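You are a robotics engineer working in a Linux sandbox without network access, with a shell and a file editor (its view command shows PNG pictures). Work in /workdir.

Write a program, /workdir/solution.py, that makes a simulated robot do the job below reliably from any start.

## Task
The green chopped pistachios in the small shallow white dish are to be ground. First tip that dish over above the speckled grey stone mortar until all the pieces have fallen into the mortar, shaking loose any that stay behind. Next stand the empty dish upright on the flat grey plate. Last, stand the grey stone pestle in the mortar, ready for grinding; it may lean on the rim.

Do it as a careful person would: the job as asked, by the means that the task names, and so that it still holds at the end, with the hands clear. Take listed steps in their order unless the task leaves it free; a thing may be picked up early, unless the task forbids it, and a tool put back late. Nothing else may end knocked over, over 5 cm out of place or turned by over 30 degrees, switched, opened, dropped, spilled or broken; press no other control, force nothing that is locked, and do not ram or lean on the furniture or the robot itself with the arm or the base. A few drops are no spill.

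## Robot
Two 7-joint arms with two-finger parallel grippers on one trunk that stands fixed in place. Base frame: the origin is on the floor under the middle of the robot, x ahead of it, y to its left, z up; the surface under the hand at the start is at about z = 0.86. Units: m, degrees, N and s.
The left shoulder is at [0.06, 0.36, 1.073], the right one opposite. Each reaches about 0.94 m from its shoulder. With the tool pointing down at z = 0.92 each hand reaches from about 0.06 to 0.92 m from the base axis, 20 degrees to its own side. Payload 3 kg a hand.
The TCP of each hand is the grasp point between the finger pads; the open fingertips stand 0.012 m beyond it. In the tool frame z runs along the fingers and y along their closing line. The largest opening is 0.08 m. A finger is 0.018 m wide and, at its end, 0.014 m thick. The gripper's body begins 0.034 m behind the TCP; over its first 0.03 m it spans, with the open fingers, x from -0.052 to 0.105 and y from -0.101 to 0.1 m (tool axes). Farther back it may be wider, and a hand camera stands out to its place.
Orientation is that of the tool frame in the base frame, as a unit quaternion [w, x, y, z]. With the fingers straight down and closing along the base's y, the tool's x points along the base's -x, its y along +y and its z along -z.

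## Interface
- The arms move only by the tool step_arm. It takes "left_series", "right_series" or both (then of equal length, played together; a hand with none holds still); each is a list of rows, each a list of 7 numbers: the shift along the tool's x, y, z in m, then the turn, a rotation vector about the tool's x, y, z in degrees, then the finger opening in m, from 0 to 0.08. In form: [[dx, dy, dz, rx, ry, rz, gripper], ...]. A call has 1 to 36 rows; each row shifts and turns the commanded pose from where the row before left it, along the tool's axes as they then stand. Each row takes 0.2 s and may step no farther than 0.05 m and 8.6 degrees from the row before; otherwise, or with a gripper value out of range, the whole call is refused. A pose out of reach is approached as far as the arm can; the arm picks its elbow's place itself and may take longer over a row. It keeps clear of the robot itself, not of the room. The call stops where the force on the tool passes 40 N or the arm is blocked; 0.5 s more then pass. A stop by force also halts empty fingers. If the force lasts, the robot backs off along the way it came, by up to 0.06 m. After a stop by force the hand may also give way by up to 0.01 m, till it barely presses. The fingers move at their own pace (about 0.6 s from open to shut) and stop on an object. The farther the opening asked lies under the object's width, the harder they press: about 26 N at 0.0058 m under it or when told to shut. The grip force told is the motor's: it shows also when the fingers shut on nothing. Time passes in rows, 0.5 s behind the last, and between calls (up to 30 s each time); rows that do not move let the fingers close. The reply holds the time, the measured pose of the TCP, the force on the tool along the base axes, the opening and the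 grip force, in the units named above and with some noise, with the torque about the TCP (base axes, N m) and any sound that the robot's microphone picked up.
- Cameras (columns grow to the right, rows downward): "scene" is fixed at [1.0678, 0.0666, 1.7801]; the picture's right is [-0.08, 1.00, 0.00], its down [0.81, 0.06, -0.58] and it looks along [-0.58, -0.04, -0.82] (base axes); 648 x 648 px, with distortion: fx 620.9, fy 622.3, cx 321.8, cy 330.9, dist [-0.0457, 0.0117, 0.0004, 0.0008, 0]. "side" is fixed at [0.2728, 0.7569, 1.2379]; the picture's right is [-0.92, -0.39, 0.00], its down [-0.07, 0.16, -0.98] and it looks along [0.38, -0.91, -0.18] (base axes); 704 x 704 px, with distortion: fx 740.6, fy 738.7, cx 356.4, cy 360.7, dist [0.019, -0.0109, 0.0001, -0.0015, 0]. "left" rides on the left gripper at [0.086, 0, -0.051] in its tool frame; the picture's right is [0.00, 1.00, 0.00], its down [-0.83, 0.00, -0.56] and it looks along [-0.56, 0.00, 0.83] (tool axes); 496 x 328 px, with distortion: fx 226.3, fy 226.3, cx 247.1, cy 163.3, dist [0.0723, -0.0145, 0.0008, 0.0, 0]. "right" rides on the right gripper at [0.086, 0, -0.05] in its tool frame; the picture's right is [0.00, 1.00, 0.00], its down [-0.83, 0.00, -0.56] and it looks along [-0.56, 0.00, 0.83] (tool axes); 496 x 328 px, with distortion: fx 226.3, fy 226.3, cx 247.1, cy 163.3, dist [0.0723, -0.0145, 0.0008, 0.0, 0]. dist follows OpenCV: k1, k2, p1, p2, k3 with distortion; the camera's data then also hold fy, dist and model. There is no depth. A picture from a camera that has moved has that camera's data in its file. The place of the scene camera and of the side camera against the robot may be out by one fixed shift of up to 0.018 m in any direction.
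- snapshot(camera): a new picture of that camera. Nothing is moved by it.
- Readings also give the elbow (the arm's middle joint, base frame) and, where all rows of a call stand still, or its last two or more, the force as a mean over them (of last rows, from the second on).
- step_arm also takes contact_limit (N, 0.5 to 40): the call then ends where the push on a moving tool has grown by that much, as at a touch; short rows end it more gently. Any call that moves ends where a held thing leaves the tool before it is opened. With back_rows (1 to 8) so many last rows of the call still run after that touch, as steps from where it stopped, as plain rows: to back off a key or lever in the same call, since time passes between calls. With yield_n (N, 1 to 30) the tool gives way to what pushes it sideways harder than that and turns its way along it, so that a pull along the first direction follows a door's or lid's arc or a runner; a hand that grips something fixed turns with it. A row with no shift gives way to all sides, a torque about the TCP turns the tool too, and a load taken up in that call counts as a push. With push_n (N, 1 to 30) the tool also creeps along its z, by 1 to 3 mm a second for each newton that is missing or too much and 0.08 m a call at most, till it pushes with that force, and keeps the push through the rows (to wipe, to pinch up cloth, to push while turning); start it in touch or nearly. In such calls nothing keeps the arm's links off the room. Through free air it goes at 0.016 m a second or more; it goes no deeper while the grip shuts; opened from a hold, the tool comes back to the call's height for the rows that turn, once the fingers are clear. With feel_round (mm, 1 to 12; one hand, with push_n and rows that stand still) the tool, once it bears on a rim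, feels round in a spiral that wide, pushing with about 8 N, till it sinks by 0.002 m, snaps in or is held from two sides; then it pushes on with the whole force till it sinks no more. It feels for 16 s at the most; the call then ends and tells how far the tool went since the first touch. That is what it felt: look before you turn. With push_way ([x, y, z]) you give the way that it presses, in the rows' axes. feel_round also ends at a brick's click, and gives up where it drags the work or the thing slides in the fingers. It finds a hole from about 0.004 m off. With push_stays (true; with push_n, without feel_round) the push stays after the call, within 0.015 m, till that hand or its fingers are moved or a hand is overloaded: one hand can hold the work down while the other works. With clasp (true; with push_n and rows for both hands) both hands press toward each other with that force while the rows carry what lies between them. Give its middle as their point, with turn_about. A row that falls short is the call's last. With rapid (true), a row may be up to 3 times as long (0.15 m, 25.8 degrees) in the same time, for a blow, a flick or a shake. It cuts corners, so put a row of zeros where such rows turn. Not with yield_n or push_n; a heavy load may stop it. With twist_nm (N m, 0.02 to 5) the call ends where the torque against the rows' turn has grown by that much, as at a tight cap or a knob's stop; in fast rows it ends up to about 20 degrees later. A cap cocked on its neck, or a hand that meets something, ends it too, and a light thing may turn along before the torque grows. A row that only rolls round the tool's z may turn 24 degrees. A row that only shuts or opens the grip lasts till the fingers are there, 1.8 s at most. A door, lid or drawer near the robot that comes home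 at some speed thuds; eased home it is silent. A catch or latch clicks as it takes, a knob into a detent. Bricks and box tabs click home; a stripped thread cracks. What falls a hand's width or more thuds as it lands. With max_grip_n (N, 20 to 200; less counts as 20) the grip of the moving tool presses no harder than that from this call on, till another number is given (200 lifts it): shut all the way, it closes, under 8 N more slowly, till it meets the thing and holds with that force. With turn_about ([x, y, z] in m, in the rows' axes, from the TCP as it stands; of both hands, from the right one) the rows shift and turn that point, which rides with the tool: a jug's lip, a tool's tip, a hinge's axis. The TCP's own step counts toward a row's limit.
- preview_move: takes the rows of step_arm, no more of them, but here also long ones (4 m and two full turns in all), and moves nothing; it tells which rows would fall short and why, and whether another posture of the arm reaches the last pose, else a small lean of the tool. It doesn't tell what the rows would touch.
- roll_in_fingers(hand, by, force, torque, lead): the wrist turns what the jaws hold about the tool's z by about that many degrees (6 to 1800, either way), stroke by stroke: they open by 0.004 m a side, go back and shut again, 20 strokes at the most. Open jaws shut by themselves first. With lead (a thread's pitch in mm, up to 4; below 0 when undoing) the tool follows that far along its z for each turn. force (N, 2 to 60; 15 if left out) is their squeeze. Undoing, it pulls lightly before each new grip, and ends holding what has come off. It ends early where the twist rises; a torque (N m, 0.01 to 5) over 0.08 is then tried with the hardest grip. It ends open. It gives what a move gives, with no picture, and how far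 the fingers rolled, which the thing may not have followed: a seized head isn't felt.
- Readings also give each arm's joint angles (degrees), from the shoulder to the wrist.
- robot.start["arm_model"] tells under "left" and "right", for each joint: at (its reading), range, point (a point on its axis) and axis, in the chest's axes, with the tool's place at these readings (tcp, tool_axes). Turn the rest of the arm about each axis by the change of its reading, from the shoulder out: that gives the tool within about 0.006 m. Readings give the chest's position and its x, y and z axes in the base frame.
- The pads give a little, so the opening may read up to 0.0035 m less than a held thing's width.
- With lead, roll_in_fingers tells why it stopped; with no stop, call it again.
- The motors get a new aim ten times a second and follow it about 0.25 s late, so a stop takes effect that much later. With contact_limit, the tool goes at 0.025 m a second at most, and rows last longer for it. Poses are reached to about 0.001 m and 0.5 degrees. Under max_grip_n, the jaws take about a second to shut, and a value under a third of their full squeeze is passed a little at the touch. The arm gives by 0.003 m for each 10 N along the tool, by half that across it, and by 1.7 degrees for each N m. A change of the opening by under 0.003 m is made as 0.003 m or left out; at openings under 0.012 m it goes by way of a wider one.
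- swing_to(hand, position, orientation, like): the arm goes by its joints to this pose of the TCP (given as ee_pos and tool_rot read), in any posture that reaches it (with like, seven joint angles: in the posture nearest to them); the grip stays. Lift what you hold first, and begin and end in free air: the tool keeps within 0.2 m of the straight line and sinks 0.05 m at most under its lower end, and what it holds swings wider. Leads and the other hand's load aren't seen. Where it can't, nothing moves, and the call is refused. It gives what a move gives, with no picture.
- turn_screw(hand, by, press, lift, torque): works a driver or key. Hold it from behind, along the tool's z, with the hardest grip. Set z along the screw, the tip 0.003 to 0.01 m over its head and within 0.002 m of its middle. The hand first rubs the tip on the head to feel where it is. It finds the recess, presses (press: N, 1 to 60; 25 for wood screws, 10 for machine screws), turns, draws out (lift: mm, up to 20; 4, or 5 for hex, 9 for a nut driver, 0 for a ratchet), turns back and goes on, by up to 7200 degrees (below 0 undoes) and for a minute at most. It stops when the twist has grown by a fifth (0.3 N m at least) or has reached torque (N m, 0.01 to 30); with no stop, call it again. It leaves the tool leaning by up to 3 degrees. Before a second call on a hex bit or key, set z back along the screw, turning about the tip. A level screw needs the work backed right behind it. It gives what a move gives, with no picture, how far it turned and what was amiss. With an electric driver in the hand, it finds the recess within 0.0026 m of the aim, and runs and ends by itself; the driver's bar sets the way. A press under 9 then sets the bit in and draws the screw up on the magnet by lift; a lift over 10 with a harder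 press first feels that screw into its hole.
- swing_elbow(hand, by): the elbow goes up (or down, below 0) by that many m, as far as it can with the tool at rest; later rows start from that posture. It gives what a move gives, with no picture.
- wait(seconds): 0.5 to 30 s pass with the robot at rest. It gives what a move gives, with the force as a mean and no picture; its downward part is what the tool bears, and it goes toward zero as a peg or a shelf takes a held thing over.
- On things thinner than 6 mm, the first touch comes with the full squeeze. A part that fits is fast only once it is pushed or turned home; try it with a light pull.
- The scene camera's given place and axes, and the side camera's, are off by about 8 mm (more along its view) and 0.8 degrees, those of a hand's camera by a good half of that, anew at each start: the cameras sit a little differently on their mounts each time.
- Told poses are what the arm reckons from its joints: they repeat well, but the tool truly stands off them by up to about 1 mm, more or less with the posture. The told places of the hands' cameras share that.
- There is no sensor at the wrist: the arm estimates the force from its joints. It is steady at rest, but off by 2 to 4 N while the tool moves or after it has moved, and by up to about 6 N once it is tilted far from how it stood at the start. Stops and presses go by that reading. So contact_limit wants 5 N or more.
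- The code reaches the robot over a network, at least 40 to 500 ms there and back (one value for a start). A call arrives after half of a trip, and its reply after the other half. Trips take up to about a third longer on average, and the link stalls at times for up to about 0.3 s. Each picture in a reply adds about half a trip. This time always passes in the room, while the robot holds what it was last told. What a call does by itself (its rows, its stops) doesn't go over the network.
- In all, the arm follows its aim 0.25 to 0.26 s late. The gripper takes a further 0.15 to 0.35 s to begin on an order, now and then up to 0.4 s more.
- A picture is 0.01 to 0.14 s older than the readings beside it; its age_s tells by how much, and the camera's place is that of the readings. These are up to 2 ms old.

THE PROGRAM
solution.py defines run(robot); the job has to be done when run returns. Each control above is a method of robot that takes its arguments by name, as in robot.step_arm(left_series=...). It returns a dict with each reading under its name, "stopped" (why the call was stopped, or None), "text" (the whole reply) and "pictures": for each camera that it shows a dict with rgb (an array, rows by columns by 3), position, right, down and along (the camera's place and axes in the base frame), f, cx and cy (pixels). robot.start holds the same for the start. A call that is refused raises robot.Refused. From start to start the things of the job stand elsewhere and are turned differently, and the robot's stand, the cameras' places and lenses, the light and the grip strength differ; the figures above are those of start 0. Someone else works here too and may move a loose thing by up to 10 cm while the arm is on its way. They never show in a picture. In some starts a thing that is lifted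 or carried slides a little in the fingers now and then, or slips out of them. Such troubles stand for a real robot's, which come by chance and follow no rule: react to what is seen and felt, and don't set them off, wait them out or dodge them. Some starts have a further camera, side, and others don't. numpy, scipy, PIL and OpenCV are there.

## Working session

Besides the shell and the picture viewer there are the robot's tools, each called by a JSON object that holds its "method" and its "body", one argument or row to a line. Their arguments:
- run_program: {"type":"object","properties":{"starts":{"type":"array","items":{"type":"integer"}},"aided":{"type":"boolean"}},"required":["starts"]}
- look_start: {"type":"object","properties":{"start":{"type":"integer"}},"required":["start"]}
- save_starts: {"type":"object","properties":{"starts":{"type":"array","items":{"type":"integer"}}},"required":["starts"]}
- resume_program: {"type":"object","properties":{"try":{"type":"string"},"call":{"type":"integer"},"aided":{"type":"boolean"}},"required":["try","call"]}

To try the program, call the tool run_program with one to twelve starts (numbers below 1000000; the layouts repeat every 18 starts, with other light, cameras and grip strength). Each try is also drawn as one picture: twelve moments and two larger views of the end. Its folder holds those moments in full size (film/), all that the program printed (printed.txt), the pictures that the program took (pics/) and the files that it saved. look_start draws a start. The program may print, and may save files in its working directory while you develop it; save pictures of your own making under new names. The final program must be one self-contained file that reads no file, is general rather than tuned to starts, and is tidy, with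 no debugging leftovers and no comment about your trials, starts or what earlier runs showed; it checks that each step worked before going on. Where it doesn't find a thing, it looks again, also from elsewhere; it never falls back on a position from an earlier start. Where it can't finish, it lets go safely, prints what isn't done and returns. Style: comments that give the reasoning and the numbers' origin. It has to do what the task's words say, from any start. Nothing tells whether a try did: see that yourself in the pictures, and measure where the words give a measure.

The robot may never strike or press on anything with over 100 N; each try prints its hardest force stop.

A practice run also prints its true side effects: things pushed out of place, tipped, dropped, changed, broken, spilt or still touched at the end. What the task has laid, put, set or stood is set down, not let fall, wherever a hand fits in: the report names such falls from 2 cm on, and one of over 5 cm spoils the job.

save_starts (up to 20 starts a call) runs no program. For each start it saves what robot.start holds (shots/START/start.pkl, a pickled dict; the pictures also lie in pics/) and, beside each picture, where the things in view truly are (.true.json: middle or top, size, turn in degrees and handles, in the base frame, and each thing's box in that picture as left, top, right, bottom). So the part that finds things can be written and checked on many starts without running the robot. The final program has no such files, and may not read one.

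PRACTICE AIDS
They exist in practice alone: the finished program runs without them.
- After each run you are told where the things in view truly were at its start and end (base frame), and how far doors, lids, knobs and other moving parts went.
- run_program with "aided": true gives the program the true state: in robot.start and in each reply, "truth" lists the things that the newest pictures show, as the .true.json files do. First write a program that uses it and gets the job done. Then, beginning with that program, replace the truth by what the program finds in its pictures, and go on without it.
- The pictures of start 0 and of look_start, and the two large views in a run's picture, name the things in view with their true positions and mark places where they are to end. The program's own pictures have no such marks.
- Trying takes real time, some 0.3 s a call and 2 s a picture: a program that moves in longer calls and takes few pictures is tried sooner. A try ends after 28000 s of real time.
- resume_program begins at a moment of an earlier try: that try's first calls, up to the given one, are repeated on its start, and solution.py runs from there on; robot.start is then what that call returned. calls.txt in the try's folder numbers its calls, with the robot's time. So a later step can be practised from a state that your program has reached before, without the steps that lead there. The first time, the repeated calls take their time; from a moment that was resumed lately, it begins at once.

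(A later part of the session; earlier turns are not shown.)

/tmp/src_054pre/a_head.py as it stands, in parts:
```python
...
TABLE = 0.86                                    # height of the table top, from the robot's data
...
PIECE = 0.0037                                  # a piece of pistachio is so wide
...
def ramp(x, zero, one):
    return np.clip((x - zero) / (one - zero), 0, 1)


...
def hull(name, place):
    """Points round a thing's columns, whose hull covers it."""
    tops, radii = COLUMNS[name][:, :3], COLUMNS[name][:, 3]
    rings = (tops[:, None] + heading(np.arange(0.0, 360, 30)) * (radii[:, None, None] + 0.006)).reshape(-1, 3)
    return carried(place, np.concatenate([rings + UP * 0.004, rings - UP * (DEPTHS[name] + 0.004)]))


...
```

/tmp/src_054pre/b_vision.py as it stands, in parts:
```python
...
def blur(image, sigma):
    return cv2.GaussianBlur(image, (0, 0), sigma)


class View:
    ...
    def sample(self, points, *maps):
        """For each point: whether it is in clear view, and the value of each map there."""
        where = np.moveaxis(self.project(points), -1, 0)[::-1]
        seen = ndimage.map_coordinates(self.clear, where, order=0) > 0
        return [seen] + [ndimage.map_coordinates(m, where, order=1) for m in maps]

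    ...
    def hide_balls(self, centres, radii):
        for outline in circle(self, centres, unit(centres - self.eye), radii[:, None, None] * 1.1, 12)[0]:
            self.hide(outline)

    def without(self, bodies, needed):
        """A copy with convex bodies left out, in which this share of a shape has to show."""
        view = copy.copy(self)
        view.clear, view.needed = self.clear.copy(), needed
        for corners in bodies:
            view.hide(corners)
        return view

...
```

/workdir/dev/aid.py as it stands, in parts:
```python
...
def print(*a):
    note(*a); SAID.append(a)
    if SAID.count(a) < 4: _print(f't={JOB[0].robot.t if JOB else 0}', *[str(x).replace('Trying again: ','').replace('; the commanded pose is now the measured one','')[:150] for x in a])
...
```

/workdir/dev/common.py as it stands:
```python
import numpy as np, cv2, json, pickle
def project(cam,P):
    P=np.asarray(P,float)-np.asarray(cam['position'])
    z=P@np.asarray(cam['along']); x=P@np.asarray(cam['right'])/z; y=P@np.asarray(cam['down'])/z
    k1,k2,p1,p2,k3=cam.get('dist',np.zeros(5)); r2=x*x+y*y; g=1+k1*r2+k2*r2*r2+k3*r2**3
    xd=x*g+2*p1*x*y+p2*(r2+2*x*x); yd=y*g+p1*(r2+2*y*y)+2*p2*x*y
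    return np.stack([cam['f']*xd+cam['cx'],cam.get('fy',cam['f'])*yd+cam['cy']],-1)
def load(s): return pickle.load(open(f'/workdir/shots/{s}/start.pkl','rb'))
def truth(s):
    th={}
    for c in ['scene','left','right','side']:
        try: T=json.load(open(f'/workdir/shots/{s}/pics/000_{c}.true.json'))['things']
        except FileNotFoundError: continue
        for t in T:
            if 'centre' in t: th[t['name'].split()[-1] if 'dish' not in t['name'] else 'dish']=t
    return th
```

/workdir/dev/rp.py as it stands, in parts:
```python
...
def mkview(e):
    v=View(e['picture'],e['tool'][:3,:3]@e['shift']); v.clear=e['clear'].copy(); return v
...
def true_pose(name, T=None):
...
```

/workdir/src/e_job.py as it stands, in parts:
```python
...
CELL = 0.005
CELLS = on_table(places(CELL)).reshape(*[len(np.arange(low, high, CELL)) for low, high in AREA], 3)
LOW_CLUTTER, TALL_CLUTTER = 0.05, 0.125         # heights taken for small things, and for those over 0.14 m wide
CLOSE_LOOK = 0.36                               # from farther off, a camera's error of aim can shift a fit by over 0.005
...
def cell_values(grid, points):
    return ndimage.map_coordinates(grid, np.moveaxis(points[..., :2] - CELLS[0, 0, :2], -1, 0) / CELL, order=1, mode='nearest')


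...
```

View /workdir/runs/055_start130/film.png

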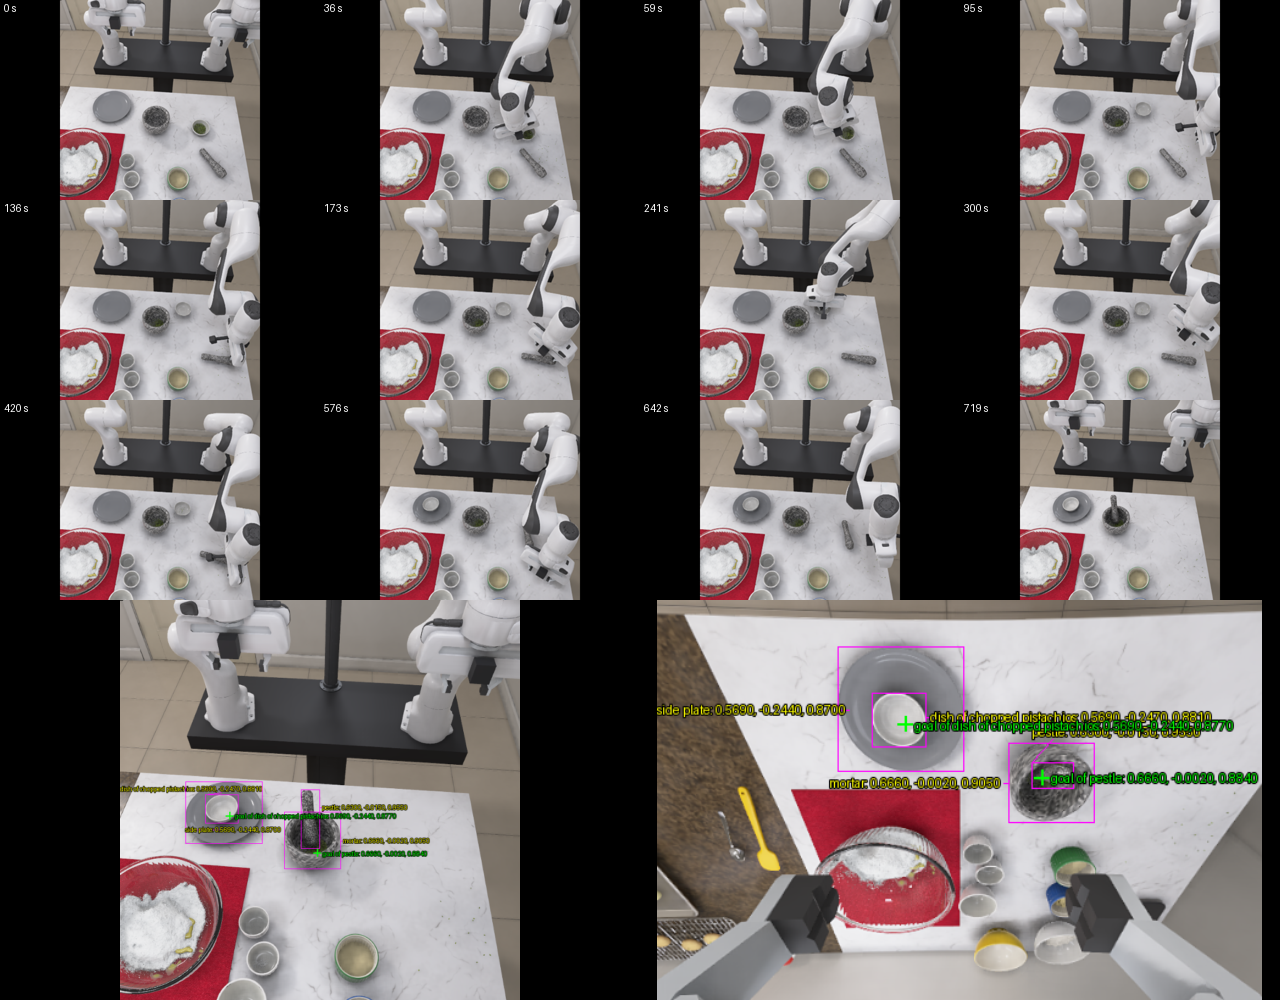

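```bash
cd /workdir; export OMP_NUM_THREADS=1; cat dev/exp_tilt.py; cat > dev/lit4.py <<'E'
exec(open('dev/rp.py').read())
D={'plain':lambda v:v.crumbs,'s3':lambda v:v.crumbs*ramp(blur(v.stone,4),.5,.3),'s6':lambda v:v.crumbs*ramp(blur(v.stone,4),.7,.5),'sp':lambda v:v.crumbs*ramp(blur(np.float32(v.speckle>.02)*v.grey,4),.6,.4)}
for r in sys.argv[1:]:
    r='runs/'+r
    L=pickle.load(open(r+'/log.pkl','rb')); low=pickle.load(open(r+'/maps.pkl','rb')); res={k:[0,0] for k in D}
    for i,e in enumerate(L[:45]):
        if i<2 or 'dish' not in e['truth']: continue
        v=mkview(e); v.hide_balls(np.array([e['truth']['dish']['centre']]),np.array([.05]))
        rays=(v.eye-CELLS)*LOW_CLUTTER/(v.eye[2]-TABLE)
        near=(norm(CELLS-v.eye,axis=-1)<CLOSE_LOOK)&(low[2]>.01)&(np.min([cell_values(low[0],CELLS+s*rays) for s in np.linspace(0,1,4)],0)>.015)
        if not near.any(): continue
        w=v.without([hull(n,true_pose(n,e['truth'])) for n in ('pestle','mortar','plate') if n in e['truth']],1)
        free=w.sample(CELLS[near])[0]
        for k,f in D.items():
            s,c=v.sample(CELLS[near],np.float32(f(v))); c=c*s*(CELL/PIECE)**2
            res[k]=[max(res[k][0],round(c[free].sum())),max(res[k][1],round(c[~free].sum()))]
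    print(r[5:],res,flush=True)
E
(python dev/lit4.py 055_start130 055_start142 054_start137 053_start118 055_start126 > /tmp/l1.txt & python dev/lit4.py 044_start83 045_start101 045_start102 055_start131 055_start135 > /tmp/l2.txt; wait); cat /tmp/l1.txt /tmp/l2.txt
```

```text
def run(robot):
    TRUTH.clear(); LOG.clear(); CALLS.clear(); JOB.clear(); SAID.clear()
    robot = Proxy(robot); job = Job(robot); out = []; job.survey()
    Workplace.find = lambda self, name, view, near: (true_pose(name), 1.0)
    a = job.arms[0]
    def room_grip():
        home = true_pose('dish'); job.at['dish'] = home
        grips = YAWS[:, 0] @ BY_RIM.grips[0], YAWS[:, 0] @ BY_RIM.grips[len(BY_RIM.grips) // 2]
        best = None
        for g in (BY_RIM.grips[0], BY_RIM.grips[3]):
            fr = home @ YAWS[:, 0]
            paths = np.array([[f @ g @ back(.135), f @ g, shift(UP * .03) @ tilted(f, 30) @ g] for f in fr])
            c = job.rate(a, paths, .018, 'dish')
            if best is None or c.min() < best[0]: best = c.min(), fr[c.argmin()], g, paths[c.argmin()]
        return best
    def tilted(f, angle): return f @ shift(X * -DISH_R) @ spin(Y, -angle) @ shift(X * DISH_R)
    c, frame, grip, path = room_grip(); home = frame.copy()
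    if not np.isfinite(c): return _print('no grip')
    job.set_out([(0, a, path)]); a.grip(.018); R = frame[:3, :3]; sign = 1; total = 0
    def look():
        a.move(pose(R, true_pose('dish')[:3, 3]) @ grip @ back(.13), STEADY)
        v = job.view(a); d = pose(R, true_pose('dish')[:3, 3]); LOG.clear()
        g = lattice(np.arange(-.1, .16, .001), np.arange(-.1, .1, .001)); r = norm(g, axis=1)
        P = carried(d, np.c_[g, np.where(r < .04, -.02, -.0285)]); seen, green = v.sample(P, v.green)
        through = v.through(carried(d, heading(np.arange(0., 360, 10)) * DISH_R), 1).sample(P)[0]
        inside = green * through; outside = green * seen * ~through
        return dict(pic=v.rgb.astype(np.uint8), ins=inside.sum(), out=outside.sum(), cx=1e3 * (inside @ g[:, 0]) / max(inside.sum(), 1))
    first = last = look(); out.append(dict(k=-1, **last))
    try:
        for k in range(N):
            force, angle = PLAN[k % len(PLAN)]
            if TRUTH['dish']['tilt'] > 10 or apart(TRUTH['dish']['centre'], home[:3, 3]) > .05 or last['ins'] < .6 * first['ins']: break
            for attempt in range(3):
                f = pose(R, true_pose('dish')[:3, 3]); tool = f @ grip
                if norm((tool - a.aim)[:3, 3]) > .012: a.move([a.aim @ back(.04), tool @ back(.04), tool], STEADY)
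                elif norm((tool - a.aim)[:3, 3]) > .0012: a.move(tool, STEADY)
                a.grip(0.0, max_grip_n=force)
                if .0037 < a.width < .0055 or attempt == 2: break
                a.grip(.018)
                if a.width and attempt == 0: sign = -np.sign(twist(R @ home[:3, :3].T) + 1e-3); R = turn(UP, sign * FLAT / 2) @ R
                else: R = turn(UP, -sign * FLAT / 4) @ R
            w0 = a.width; up = shift(UP * .03) @ tilted(f, angle) @ grip
            def state(): return np.r_[1e3 * a.width, 1e3 * ((inv(a.pose) @ np.r_[TRUTH['dish']['centre'], 1])[2] - carried(inv(grip), CENTRE['dish'][None])[0, 2]), TRUTH['dish']['tilt']]
            rec = [state()]; a.move(up, (.006, 6)); rec.append(state())
            event = abs(rec[1][1] - rec[0][1]) > 3 or a.width < .001 or a.width > w0 + .001
            if event: a.play(a.aim[None]); rec.append(state())
            drift = ((home - f)[:3, 3] * [1, 1, 0]).clip(-.001, .001)
            if a.width > .001: a.move(shift(UP * 1e-3 * (max(rec[-1][1] - rec[0][1], 0) if event else 0) + drift) @ tool, (.008, 7))
            a.grip(.018)
            if event or k % 12 == 11:
                now = look(); out.append(dict(k=k, force=force, angle=angle, event=event, rec=np.array(rec), before={x: last[x] for x in ('ins', 'out', 'cx')}, **now)); last = now
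            CALLS.clear()
    finally:
        pickle.dump(out, open('tilts.pkl', 'wb')); _print(k, 'lifts', sum(o.get('event', 0) for o in out), 'events')
055_start130 {'plain': [18, 130], 's3': [14, 105], 's6': [17, 116], 'sp': [17, 113]}
055_start142 {'plain': [147, 83], 's3': [55, 42], 's6': [81, 62], 'sp': [80, 58]}
054_start137 {'plain': [19, 14], 's3': [13, 5], 's6': [17, 13], 'sp': [18, 12]}
053_start118 {'plain': [71, 210], 's3': [7, 118], 's6': [20, 146], 'sp': [14, 136]}
055_start126 {'plain': [0, 249], 's3': [0, 142], 's6': [0, 166], 'sp': [0, 159]}
044_start83 {'plain': [145, 162], 's3': [13, 103], 's6': [46, 119], 'sp': [34, 115]}
045_start101 {'plain': [77, 146], 's3': [23, 62], 's6': [48, 101], 'sp': [43, 87]}
045_start102 {'plain': [85, 133], 's3': [31, 93], 's6': [46, 110], 'sp': [45, 106]}
055_start131 {'plain': [1, 203], 's3': [0, 157], 's6': [1, 174], 'sp': [1, 170]}
055_start135 {'plain': [0, 141], 's3': [0, 96], 's6': [0, 117], 'sp': [0, 117]}
```

```bash
cd /workdir; wc -l src/*.py; cat build.sh
```

```text
  162 src/a_head.py
  424 src/b_vision.py
  213 src/c_arm.py
  156 src/d_paths.py
  719 src/e_job.py
 1674 total
#!/bin/bash
# build.sh final | log | truth
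cd /workdir; cat src/*.py > solution.py
[ "$1" = log ] && sed "s/USE_TRUTH_FLAG/False/; s/DROP_FLAG/${DROP:-0}/g; s/SPILL_FLAG/${SPILL:-0}/g" dev/aid.py >> solution.py
[ "$1" = truth ] && sed "s/USE_TRUTH_FLAG/True/; s/DROP_FLAG/${DROP:-0}/g; s/SPILL_FLAG/${SPILL:-0}/g" dev/aid.py >> solution.py
python3 -c "import ast;ast.parse(open('solution.py').read())"; wc -l solution.py
```

```bash
cd /workdir; sed -n 1,330p src/e_job.py
```

```text
# ---------------------------------------------------------------- the table, and getting about over it

CELL = 0.005
CELLS = on_table(places(CELL)).reshape(*[len(np.arange(low, high, CELL)) for low, high in AREA], 3)
LOW_CLUTTER, TALL_CLUTTER = 0.05, 0.125         # heights taken for small things, and for those over 0.14 m wide
CLOSE_LOOK = 0.36                               # from farther off, a camera's error of aim can shift a fit by over 0.005
SEARCH_SPOTS = on_table(lattice((0.57, 0.82), (0.3, 0.1, -0.1, -0.3)))      # a look covers 0.13 m to each side
PASSAGE = TABLE + 0.13                          # what travels stays above this: over the mortar and tall clutter


def disc(radius):
    return cv2.getStructuringElement(cv2.MORPH_ELLIPSE, (2 * round(radius / CELL) + 1,) * 2)


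def distances(mask):
    """For each cell, how far off the nearest marked one is."""
    return ndimage.distance_transform_edt(~mask) * CELL if mask.any() else np.ones(mask.shape)


def cell_values(grid, points):
    return ndimage.map_coordinates(grid, np.moveaxis(points[..., :2] - CELLS[0, 0, :2], -1, 0) / CELL, order=1, mode='nearest')


def middle(name, place):
    return place[:3, 3] + place[:3, 0] * (PESTLE_MIDDLE if name == 'pestle' else 0)


def moved(name, before, after):
    return apart(*[carried(place, COLUMNS[name][:, :3]) for place in (before, after)]).max()


def blocked(tools, target, centres, radii):
    """For cameras on tools at these poses: the share of a target's surroundings that is out of view or behind balls."""
    eyes = carried(tools, CAMERA[None])
    rays = target + heading(np.arange(0.0, 360, 45)) * 0.07 + UP * 0.04 - eyes
    sight = tools[:, None, :3, :3] @ SIGHT
    offsets = centres.reshape(-1, 3) - eyes[:, :, None]
    along = (dot(offsets, rays[:, :, None]) / dot(rays, rays)[:, :, None]).clip(0, 1)
    behind = norm(offsets - along * rays[:, :, None], axis=-1).reshape(len(tools), -1, len(centres), len(radii)) < radii
    astray = (angle_between(rays, sight) > 24) | (norm(rays, axis=-1) > 0.58)
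    return (behind.any(-1) | astray[..., None]).mean((1, 2))


class Workplace:
    """What is known of the things and the arms, how it is kept up to date, and how the arms get about."""

    def __init__(self, robot):
        self.robot = robot
        self.arms = [Arm(robot, 'left'), Arm(robot, 'right')]
        self.at = {}                            # pose of each thing, as last seen standing
        self.doubted = set()                    # things that have to be looked for before the next step
        self.missed_at = {name: [] for name in RESTING}     # places at which a look did not show the thing
        self.stopped_at = []                    # tool poses at which a hand met something unforeseen
        self.holder = self.hold = None          # the arm that holds a thing, and its Hold
        self.as_taken = self.in_hand = None     # that thing's pose in the tool frame, at first and now
        self.tipped = self.pestle_raised = self.bulb_felt = False
        self.low_clutter = self.tall_clutter = np.ones(CELLS.shape[:2])      # for each cell: how far off clutter is,
        self.inland = np.zeros(CELLS.shape[:2])                              # how far the table's edge,
        self.litter = np.zeros(CELLS.shape[:2])                              # and how many pieces lie in it

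    @property
    def held(self):
        return self.hold.name if self.hold else None

    def slipped(self):
        return self.hold is not None and self.holder.width < self.hold.widths[0] / 2

    def other(self, arm):
        return self.arms[arm is self.arms[0]]

    def offset(self, name, other):
        """Level distance between two things."""
        return apart(self.at[name][:3, 3], self.at[other][:3, 3]) if name in self.at and other in self.at else np.inf

    def view(self, arm, picture=None):
        """A hand camera's picture, with the robot's own parts left out."""
        picture = picture or self.robot.snapshot(camera=arm.side)['pictures'][arm.side]
        view = View(picture, arm.pose[:3, :3] @ arm.camera_shift)
        view.hide_balls(*self.other(arm).body())
        view.hide_balls(*[part[:FINGERS] for part in arm.body()])
        # While the dish is missing, what is in it would be taken for a spill.
        if 'dish' not in self.doubted:
            self.count_litter(view, [carried(arm.pose, GAP), *self.bodies(self.at.keys() & COLUMNS.keys())])
        return view

    def count_litter(self, view, bodies):
        """Count the pieces on the bare table nearby, wherever the line of sight passes the clutter and these bodies."""
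        rays = (view.eye - CELLS) * LOW_CLUTTER / (view.eye[2] - TABLE)
        clear = np.min([cell_values(self.low_clutter, CELLS + share * rays) for share in np.linspace(0, 1, 4)], 0) > 0.015
        near = clear & (norm(CELLS - view.eye, axis=-1) < CLOSE_LOOK) & (self.inland > 0.01)
        if near.any():
            seen, crumbs = view.without(bodies, 1).sample(CELLS[near], view.crumbs)
            self.litter[near] = np.where(seen, crumbs * (CELL / PIECE) ** 2, self.litter[near])

    def bodies(self, names):
        return [hull(name, self.holder.pose @ self.in_hand if name == self.held else self.at[name]) for name in names]

    def views(self):
        return [self.view(arm) for arm in self.arms]

    def survey(self):
        """Set the hand cameras right, find the four things and map the rest of the table."""
        views = []
        for arm in self.arms:
            picture = self.robot.start['pictures'].get(arm.side) or self.robot.snapshot(camera=arm.side)['pictures'][arm.side]
            arm.camera_shift = camera_shift(View(picture), arm.pose, arm.width)
            views.append(self.view(arm, picture))
        for name in RESTING:
            place, score = max((self.find(name, view, None) for view in views), key=lambda fit: fit[1])
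            if score < 1:
                self.doubted.add(name)
            if score > 0.3:                     # a fair fit is the place to begin the search
                self.at[name] = place
        self.map_table(views + [view for name in sorted(self.doubted) for view in self.locate(name)])

    def find(self, name, view, near):
        """The best fit of a thing in a view, and its score, which is 1 or more for a sure one."""
        # Stone would be taken for stone and the filled mortar for the dish, and the dish may stand on the plate.
        others = {'pestle': ['mortar'], 'dish': ['mortar'] * self.tipped, 'plate': ['mortar', 'dish'], 'mortar': []}[name]
        bodies = self.bodies(self.at.keys() & {*others, self.held})
        if name == 'pestle' and self.pestle_raised:
            place, score = find_pestle_in_mortar(view, self.at['mortar'])
            if score >= 1:
                return place, score
            # A shaft that sticks out of the mortar would pass for a pestle on the table behind it.
            bodies.append(carried(combine(self.at['mortar'], YAWS, leaning(np.array([10, 30, 50]))), X[None] * 0.14)[:, 0])
        view = view.without(bodies, 0.85 if near is None or name == 'dish' else 0.55)
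        if name == 'dish':
            on_plate = 'plate' in self.at and near is not None and apart(near, self.at['plate'][:3, 3]) < PLATE_R
            place, score = find_dish(view, near, not self.tipped, PLATE_FLOOR * on_plate)
            # Once it is empty, only the map tells it from the white bowls that stood there all along.
            return place, score * (not self.tipped or on_plate or cell_values(self.low_clutter, place[None, :3, 3])[0] > 0)
        if name == 'pestle':
            # A good fit scores about 1; touch tells the two ends apart more surely than sight does.
            return find_pestle(view, near, self.at.get(name, np.zeros((4, 4))), 0.2 if self.bulb_felt else 0.025, self.pestle_raised)
        return (find_mortar if name == 'mortar' else find_plate)(view, near)

    def sight(self, name, views, near):
        """Search these views for a thing round a place, the nearest view first, and note its place if it shows."""
        # A pestle may roll far, and nothing else on the table looks like it.
        for where in [near, None] if name == 'pestle' else [near]:
            for view in sorted(views, key=lambda view: norm(view.eye - near)):
                place, score = self.find(name, view, where)
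                if score >= 1:
                    self.at[name] = place
                    self.doubted.discard(name)
                    return True
        return False

    def locate(self, name):
        """Look for a thing from here, from several sides of its last place, and all over the table; gives the views."""
        last = [middle(name, self.at[name])] if name in self.at else []
        if last and self.sight(name, views := self.views(), last[0]):
            return views
        tried = [arm.aim[:3, 3] for arm in self.arms]
        for spot in last * 3 + list(SEARCH_SPOTS):
            paths = shift(on_table(spot)) @ lookouts([0.33, 0.40], [10, 25, 40])
            # Seen along its shaft, a pestle shows little.
            end_on = (paths[:, 0, :3, :3] @ SIGHT @ self.at[name][:3, 0]) ** 2 if name == 'pestle' and last else 0
            options = []
            for arm in self.arms:
                if arm is not self.holder:
                    centres, radii = self.other(arm).body()
                    costs = self.rate(arm, paths, OPEN) + 5 * blocked(paths[:, 0], spot, centres[None], radii)
                    costs += 4 * np.exp(-cdist(paths[:, 0, :3, 3], tried) / 0.08).sum(1) + 4 * end_on
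                    options += zip(costs, itertools.repeat(arm), paths)
            with contextlib.suppress(OutOfReach):
                arm = self.set_out(options)[1]
                tried.append(arm.aim[:3, 3])
                if self.sight(name, views := [self.view(arm)], spot):
                    return views
        raise Failure(f'the {name} cannot be found')

    def check(self, name, view):
        """Look whether a thing is still in its place, right before a move that depends on that."""
        before = self.at[name]
        place, score = self.find(name, view, middle(name, before))
        if score >= 1:
            self.at[name] = place
            if moved(name, before, place) > 0.02:
                raise Trouble(f'the {name} is no longer where it was')
            return
        # A half hidden thing fits less well; but by chance the best fit would hardly land on the old place.
        half_hidden = score > 0.1 and moved(name, before, place) < 0.012
        # A thing that was twice found unmoved after it did not show is merely hidden from here.
        hidden = sum(moved(name, before, place) < 0.015 for place in self.missed_at[name]) >= 2
        if not (half_hidden or hidden):
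            self.missed_at[name].append(before)
            self.doubted.add(name)
            raise Trouble(f'the {name} does not show where it was')

    def check_grip(self):
        """Feel that the thing is still held, and see how a dish now sits in the fingers; gives the view."""
        arm = self.holder
        if self.slipped():
            raise Trouble(f'the {self.held} has slipped out')
        view = self.view(arm)
        if self.held == 'dish':
            self.in_hand = fit_held_dish(view, arm.pose, self.as_taken)
        return view

    def map_table(self, views):
        """Mark as clutter what no view shows as bare table, and measure the bare room round the mortar."""
        bare = np.zeros(CELLS.shape[:2], bool)
        busy = bare.copy()
        for view in views:
            seen, plain = view.sample(CELLS, view.plain)
            # Specks and veins go first; closing then fills the outlines of white bowls.
            rough = cv2.morphologyEx((seen & (plain < 0.5)).astype(np.uint8), cv2.MORPH_OPEN, np.ones((2, 2)))
            rough = cv2.morphologyEx(rough, cv2.MORPH_CLOSE, disc(0.015)) > 0
            bare |= seen & ~rough
            for name, place in self.at.items():
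                view.hide(hull(name, place))
            busy |= rough & view.sample(CELLS)[0]
        clutter = cv2.morphologyEx((busy & ~bare).astype(np.uint8), cv2.MORPH_OPEN, disc(0.01))      # drops the table's edges
        self.low_clutter = distances(clutter > 0)
        self.tall_clutter = distances(cv2.morphologyEx(cv2.morphologyEx(clutter, cv2.MORPH_CLOSE, disc(0.04)), cv2.MORPH_OPEN, disc(0.07)) > 0)
        # The table top is taken to be the hull of the bare patch that the mortar stands in.
        patches = ndimage.label(distances(~bare) > 0.012)[0]
        counts = np.bincount(patches[apart(CELLS, self.at['mortar'][:3, 3]) < 0.15], minlength=2)
        top = np.zeros(bare.shape, np.uint8)
        if patches.any():
            cv2.fillConvexPoly(top, cv2.convexHull(cv2.findNonZero((patches == counts[1:].argmax() + 1).astype(np.uint8))), 1)
        self.inland = distances(top == 0) - distances(top > 0)

    def obstacles(self, gone=None):
        """(name, top, radius) of the columns of the things that stand on the table."""
        for name in sorted((self.at.keys() & COLUMNS.keys()) - {gone, self.held}):
            for x, y, z, radius in COLUMNS[name]:
                yield name, (self.at[name] @ [x, y, 0, 1])[:3] + UP * z, radius

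    def room(self, points, gone=None):
        """How much bare table there is round these points."""
        return np.min([cell_values(np.minimum(self.low_clutter, self.inland), points)]
                      + [apart(points, top) - radius for _, top, radius in self.obstacles(gone)], 0)

    def room_round(self, name, places):
        """The least bare room round a thing at each of these places."""
        return np.min(self.room(carried(places, COLUMNS[name][:, :3]), name) - COLUMNS[name][:, 3], -1)

    def reach(self, points, choice=np.min):
        """How far these points are from the nearer shoulder, or from the farther one."""
        return choice([apart(points, arm.shoulder) for arm in self.arms], 0)

    def rate(self, arm, paths, opening, target=None, gone=None, joints=None, avoid=None):
        """A cost for each tool path, infinite if it is out of reach or hits something.

        The fingers may come near the target and the plate under a dish; the thing that is gone (or held) is not in the way.
        """
        postures, costs = arm.postures(paths, joints)
        centres, radii = arm.balls(postures, opening)
        height = centres[..., 2]
        gaps = height - TABLE - radii
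        gaps[..., :FINGERS] = np.inf
        for name, top, radius in self.obstacles(gone):
            gap = np.hypot((apart(centres, top) - radius).clip(0), (height - top[2]).clip(0)) - radii
            first = FINGERS if name == target or (name, target) == ('plate', 'dish') else 0
            gaps[..., first:] = np.minimum(gaps, gap)[..., first:]
        gaps = gaps.min(1)
        costs += np.where(gaps.min(1) < 0.002, np.inf, np.exp(-gaps.clip(0) / 0.012).sum(1))
        # The clutter's heights are only assumed, so it makes a path dear but not impossible.
        for grid, top, weight in ((self.low_clutter, LOW_CLUTTER, 1.0), (self.tall_clutter, TALL_CLUTTER, 0.2)):
            gaps = np.hypot(cell_values(grid, centres), (height - TABLE - top).clip(0)) - radii
            costs += weight * np.exp(-gaps.min(1).clip(-0.015) / 0.012).sum(1)
        for place in self.stopped_at:
            costs += 5 * (np.abs(paths - place) < [0.1, 0.1, 0.1, 0.02]).all((2, 3)).any(1)      # within 6 degrees and 0.02 m
        if avoid is not None:
            gaps = np.array([(cdist(path.reshape(-1, 3), avoid[0]) - avoid[1] - np.tile(radii, len(path))[:, None]).min() for path in centres])
            costs += np.where(gaps < 0.025, np.inf, 2 * np.exp(-gaps.clip(0) / 0.04))
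        return costs

    def travel_height(self, arm):
        """How high the TCP has to be for whatever hangs from the hand to pass over everything."""
        below = arm.aim[2, 3] - hull(self.held, arm.aim @ self.in_hand)[:, 2].min() if arm is self.holder else 0.03
        return max([PASSAGE] + [top[2] + 0.04 for _, top, _ in self.obstacles()]) + below

    def way_to(self, arm, path, avoid=None):
        """The best way to a path's first pose; None if there is none.  Turning late takes longer, so it is a last resort."""
        ways = arm.ways_to(path[0], self.travel_height(arm))
        costs = arm.postures(np.concatenate([ways[:, 1:], [path] * len(ways)], 1), arm.joints)[1] + [0, 0, 10, 10]
        if avoid is not None:
            costs += self.rate(arm, ways[:, 1:], arm.opening, joints=arm.joints, avoid=avoid)
        return ways[costs.argmin()] if np.isfinite(costs.min()) else None

    def stand_by(self, arm, busy, way, path, well_aside):
        """Bring the idle arm out of the busy one's way and path; if asked to, so far that later paths are free too."""
        centres, radii = busy.balls(busy.postures(np.concatenate([way, path])[None], busy.joints)[0][0], busy.opening)
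        spots = np.array([arm.aim, arm.rest, arm.aside])
        if arm is self.holder:
            spots[:, :3, :3] = arm.aim[:3, :3]  # it must not tilt what it holds
        costs = self.rate(arm, spots[:, None], arm.opening, avoid=(centres.reshape(-1, 3), np.tile(radii, len(centres))))
        costs += 2 * norm((spots - arm.aim)[:, :3, 3], axis=1) + [0, 0.5, 0.5 - 10 * well_aside]
        for index in np.argsort(costs)[:np.isfinite(costs).sum()]:
            if index == 0:
                return True
            own_way = self.way_to(arm, spots[index:index + 1], busy.body())
            if own_way is not None and arm.reaches(own_way):
                arm.go([*own_way, spots[index]], BRISK)
                return True
        return False

    def set_out(self, options, well_aside=False):
        """Go to the start of the cheapest (cost, arm, tool path, ...) that the robot can follow, and give that option."""
        for option in sorted((option for option in options if np.isfinite(option[0])), key=lambda option: option[0])[:10]:
            arm, path = option[1:3]
            way = self.way_to(arm, path)
            if way is not None and self.stand_by(self.other(arm), arm, way, path, well_aside) and arm.reaches(np.concatenate([way, path])):
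                arm.go([*way, path[0]], BRISK)
                return option
        raise OutOfReach('there is no way for the hand to its next place')


# ---------------------------------------------------------------- the job

ROUNDS = 25                                     # steps in all, repeated ones included
POURS = 3                                       # what sticks through so many is left in the dish
SHAKES = (0.02, 0.035, 0.045)                   # ever longer strokes
EDGE_ROOM = 0.08                                # so far a fallen thing may bounce and roll
SLIDE_GAIN = 3                                  # a slide has to be worth as much as 0.03 m more room to the edge
NO_REACH = 20                                   # and so a place out of reach is as bad as one 0.2 m nearer to it
TURNING = 0.006                                 # cost of a degree by which a loaded hand turns on its way
TRICKLING = (0.008, 3.5)                        # a pace at which the pieces trickle over the lip and do not bounce out
STRAYS = 8                                      # so few pieces on the table are no spill
PINCHES = 70                                    # each takes up to five pieces, a row as wide as a finger
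SWEEP = 0.07                                    # the fingers gather from a strip so long
ONE_PIECE = 1.5                                 # square mm of green; a piece is 3 mm or more across
```

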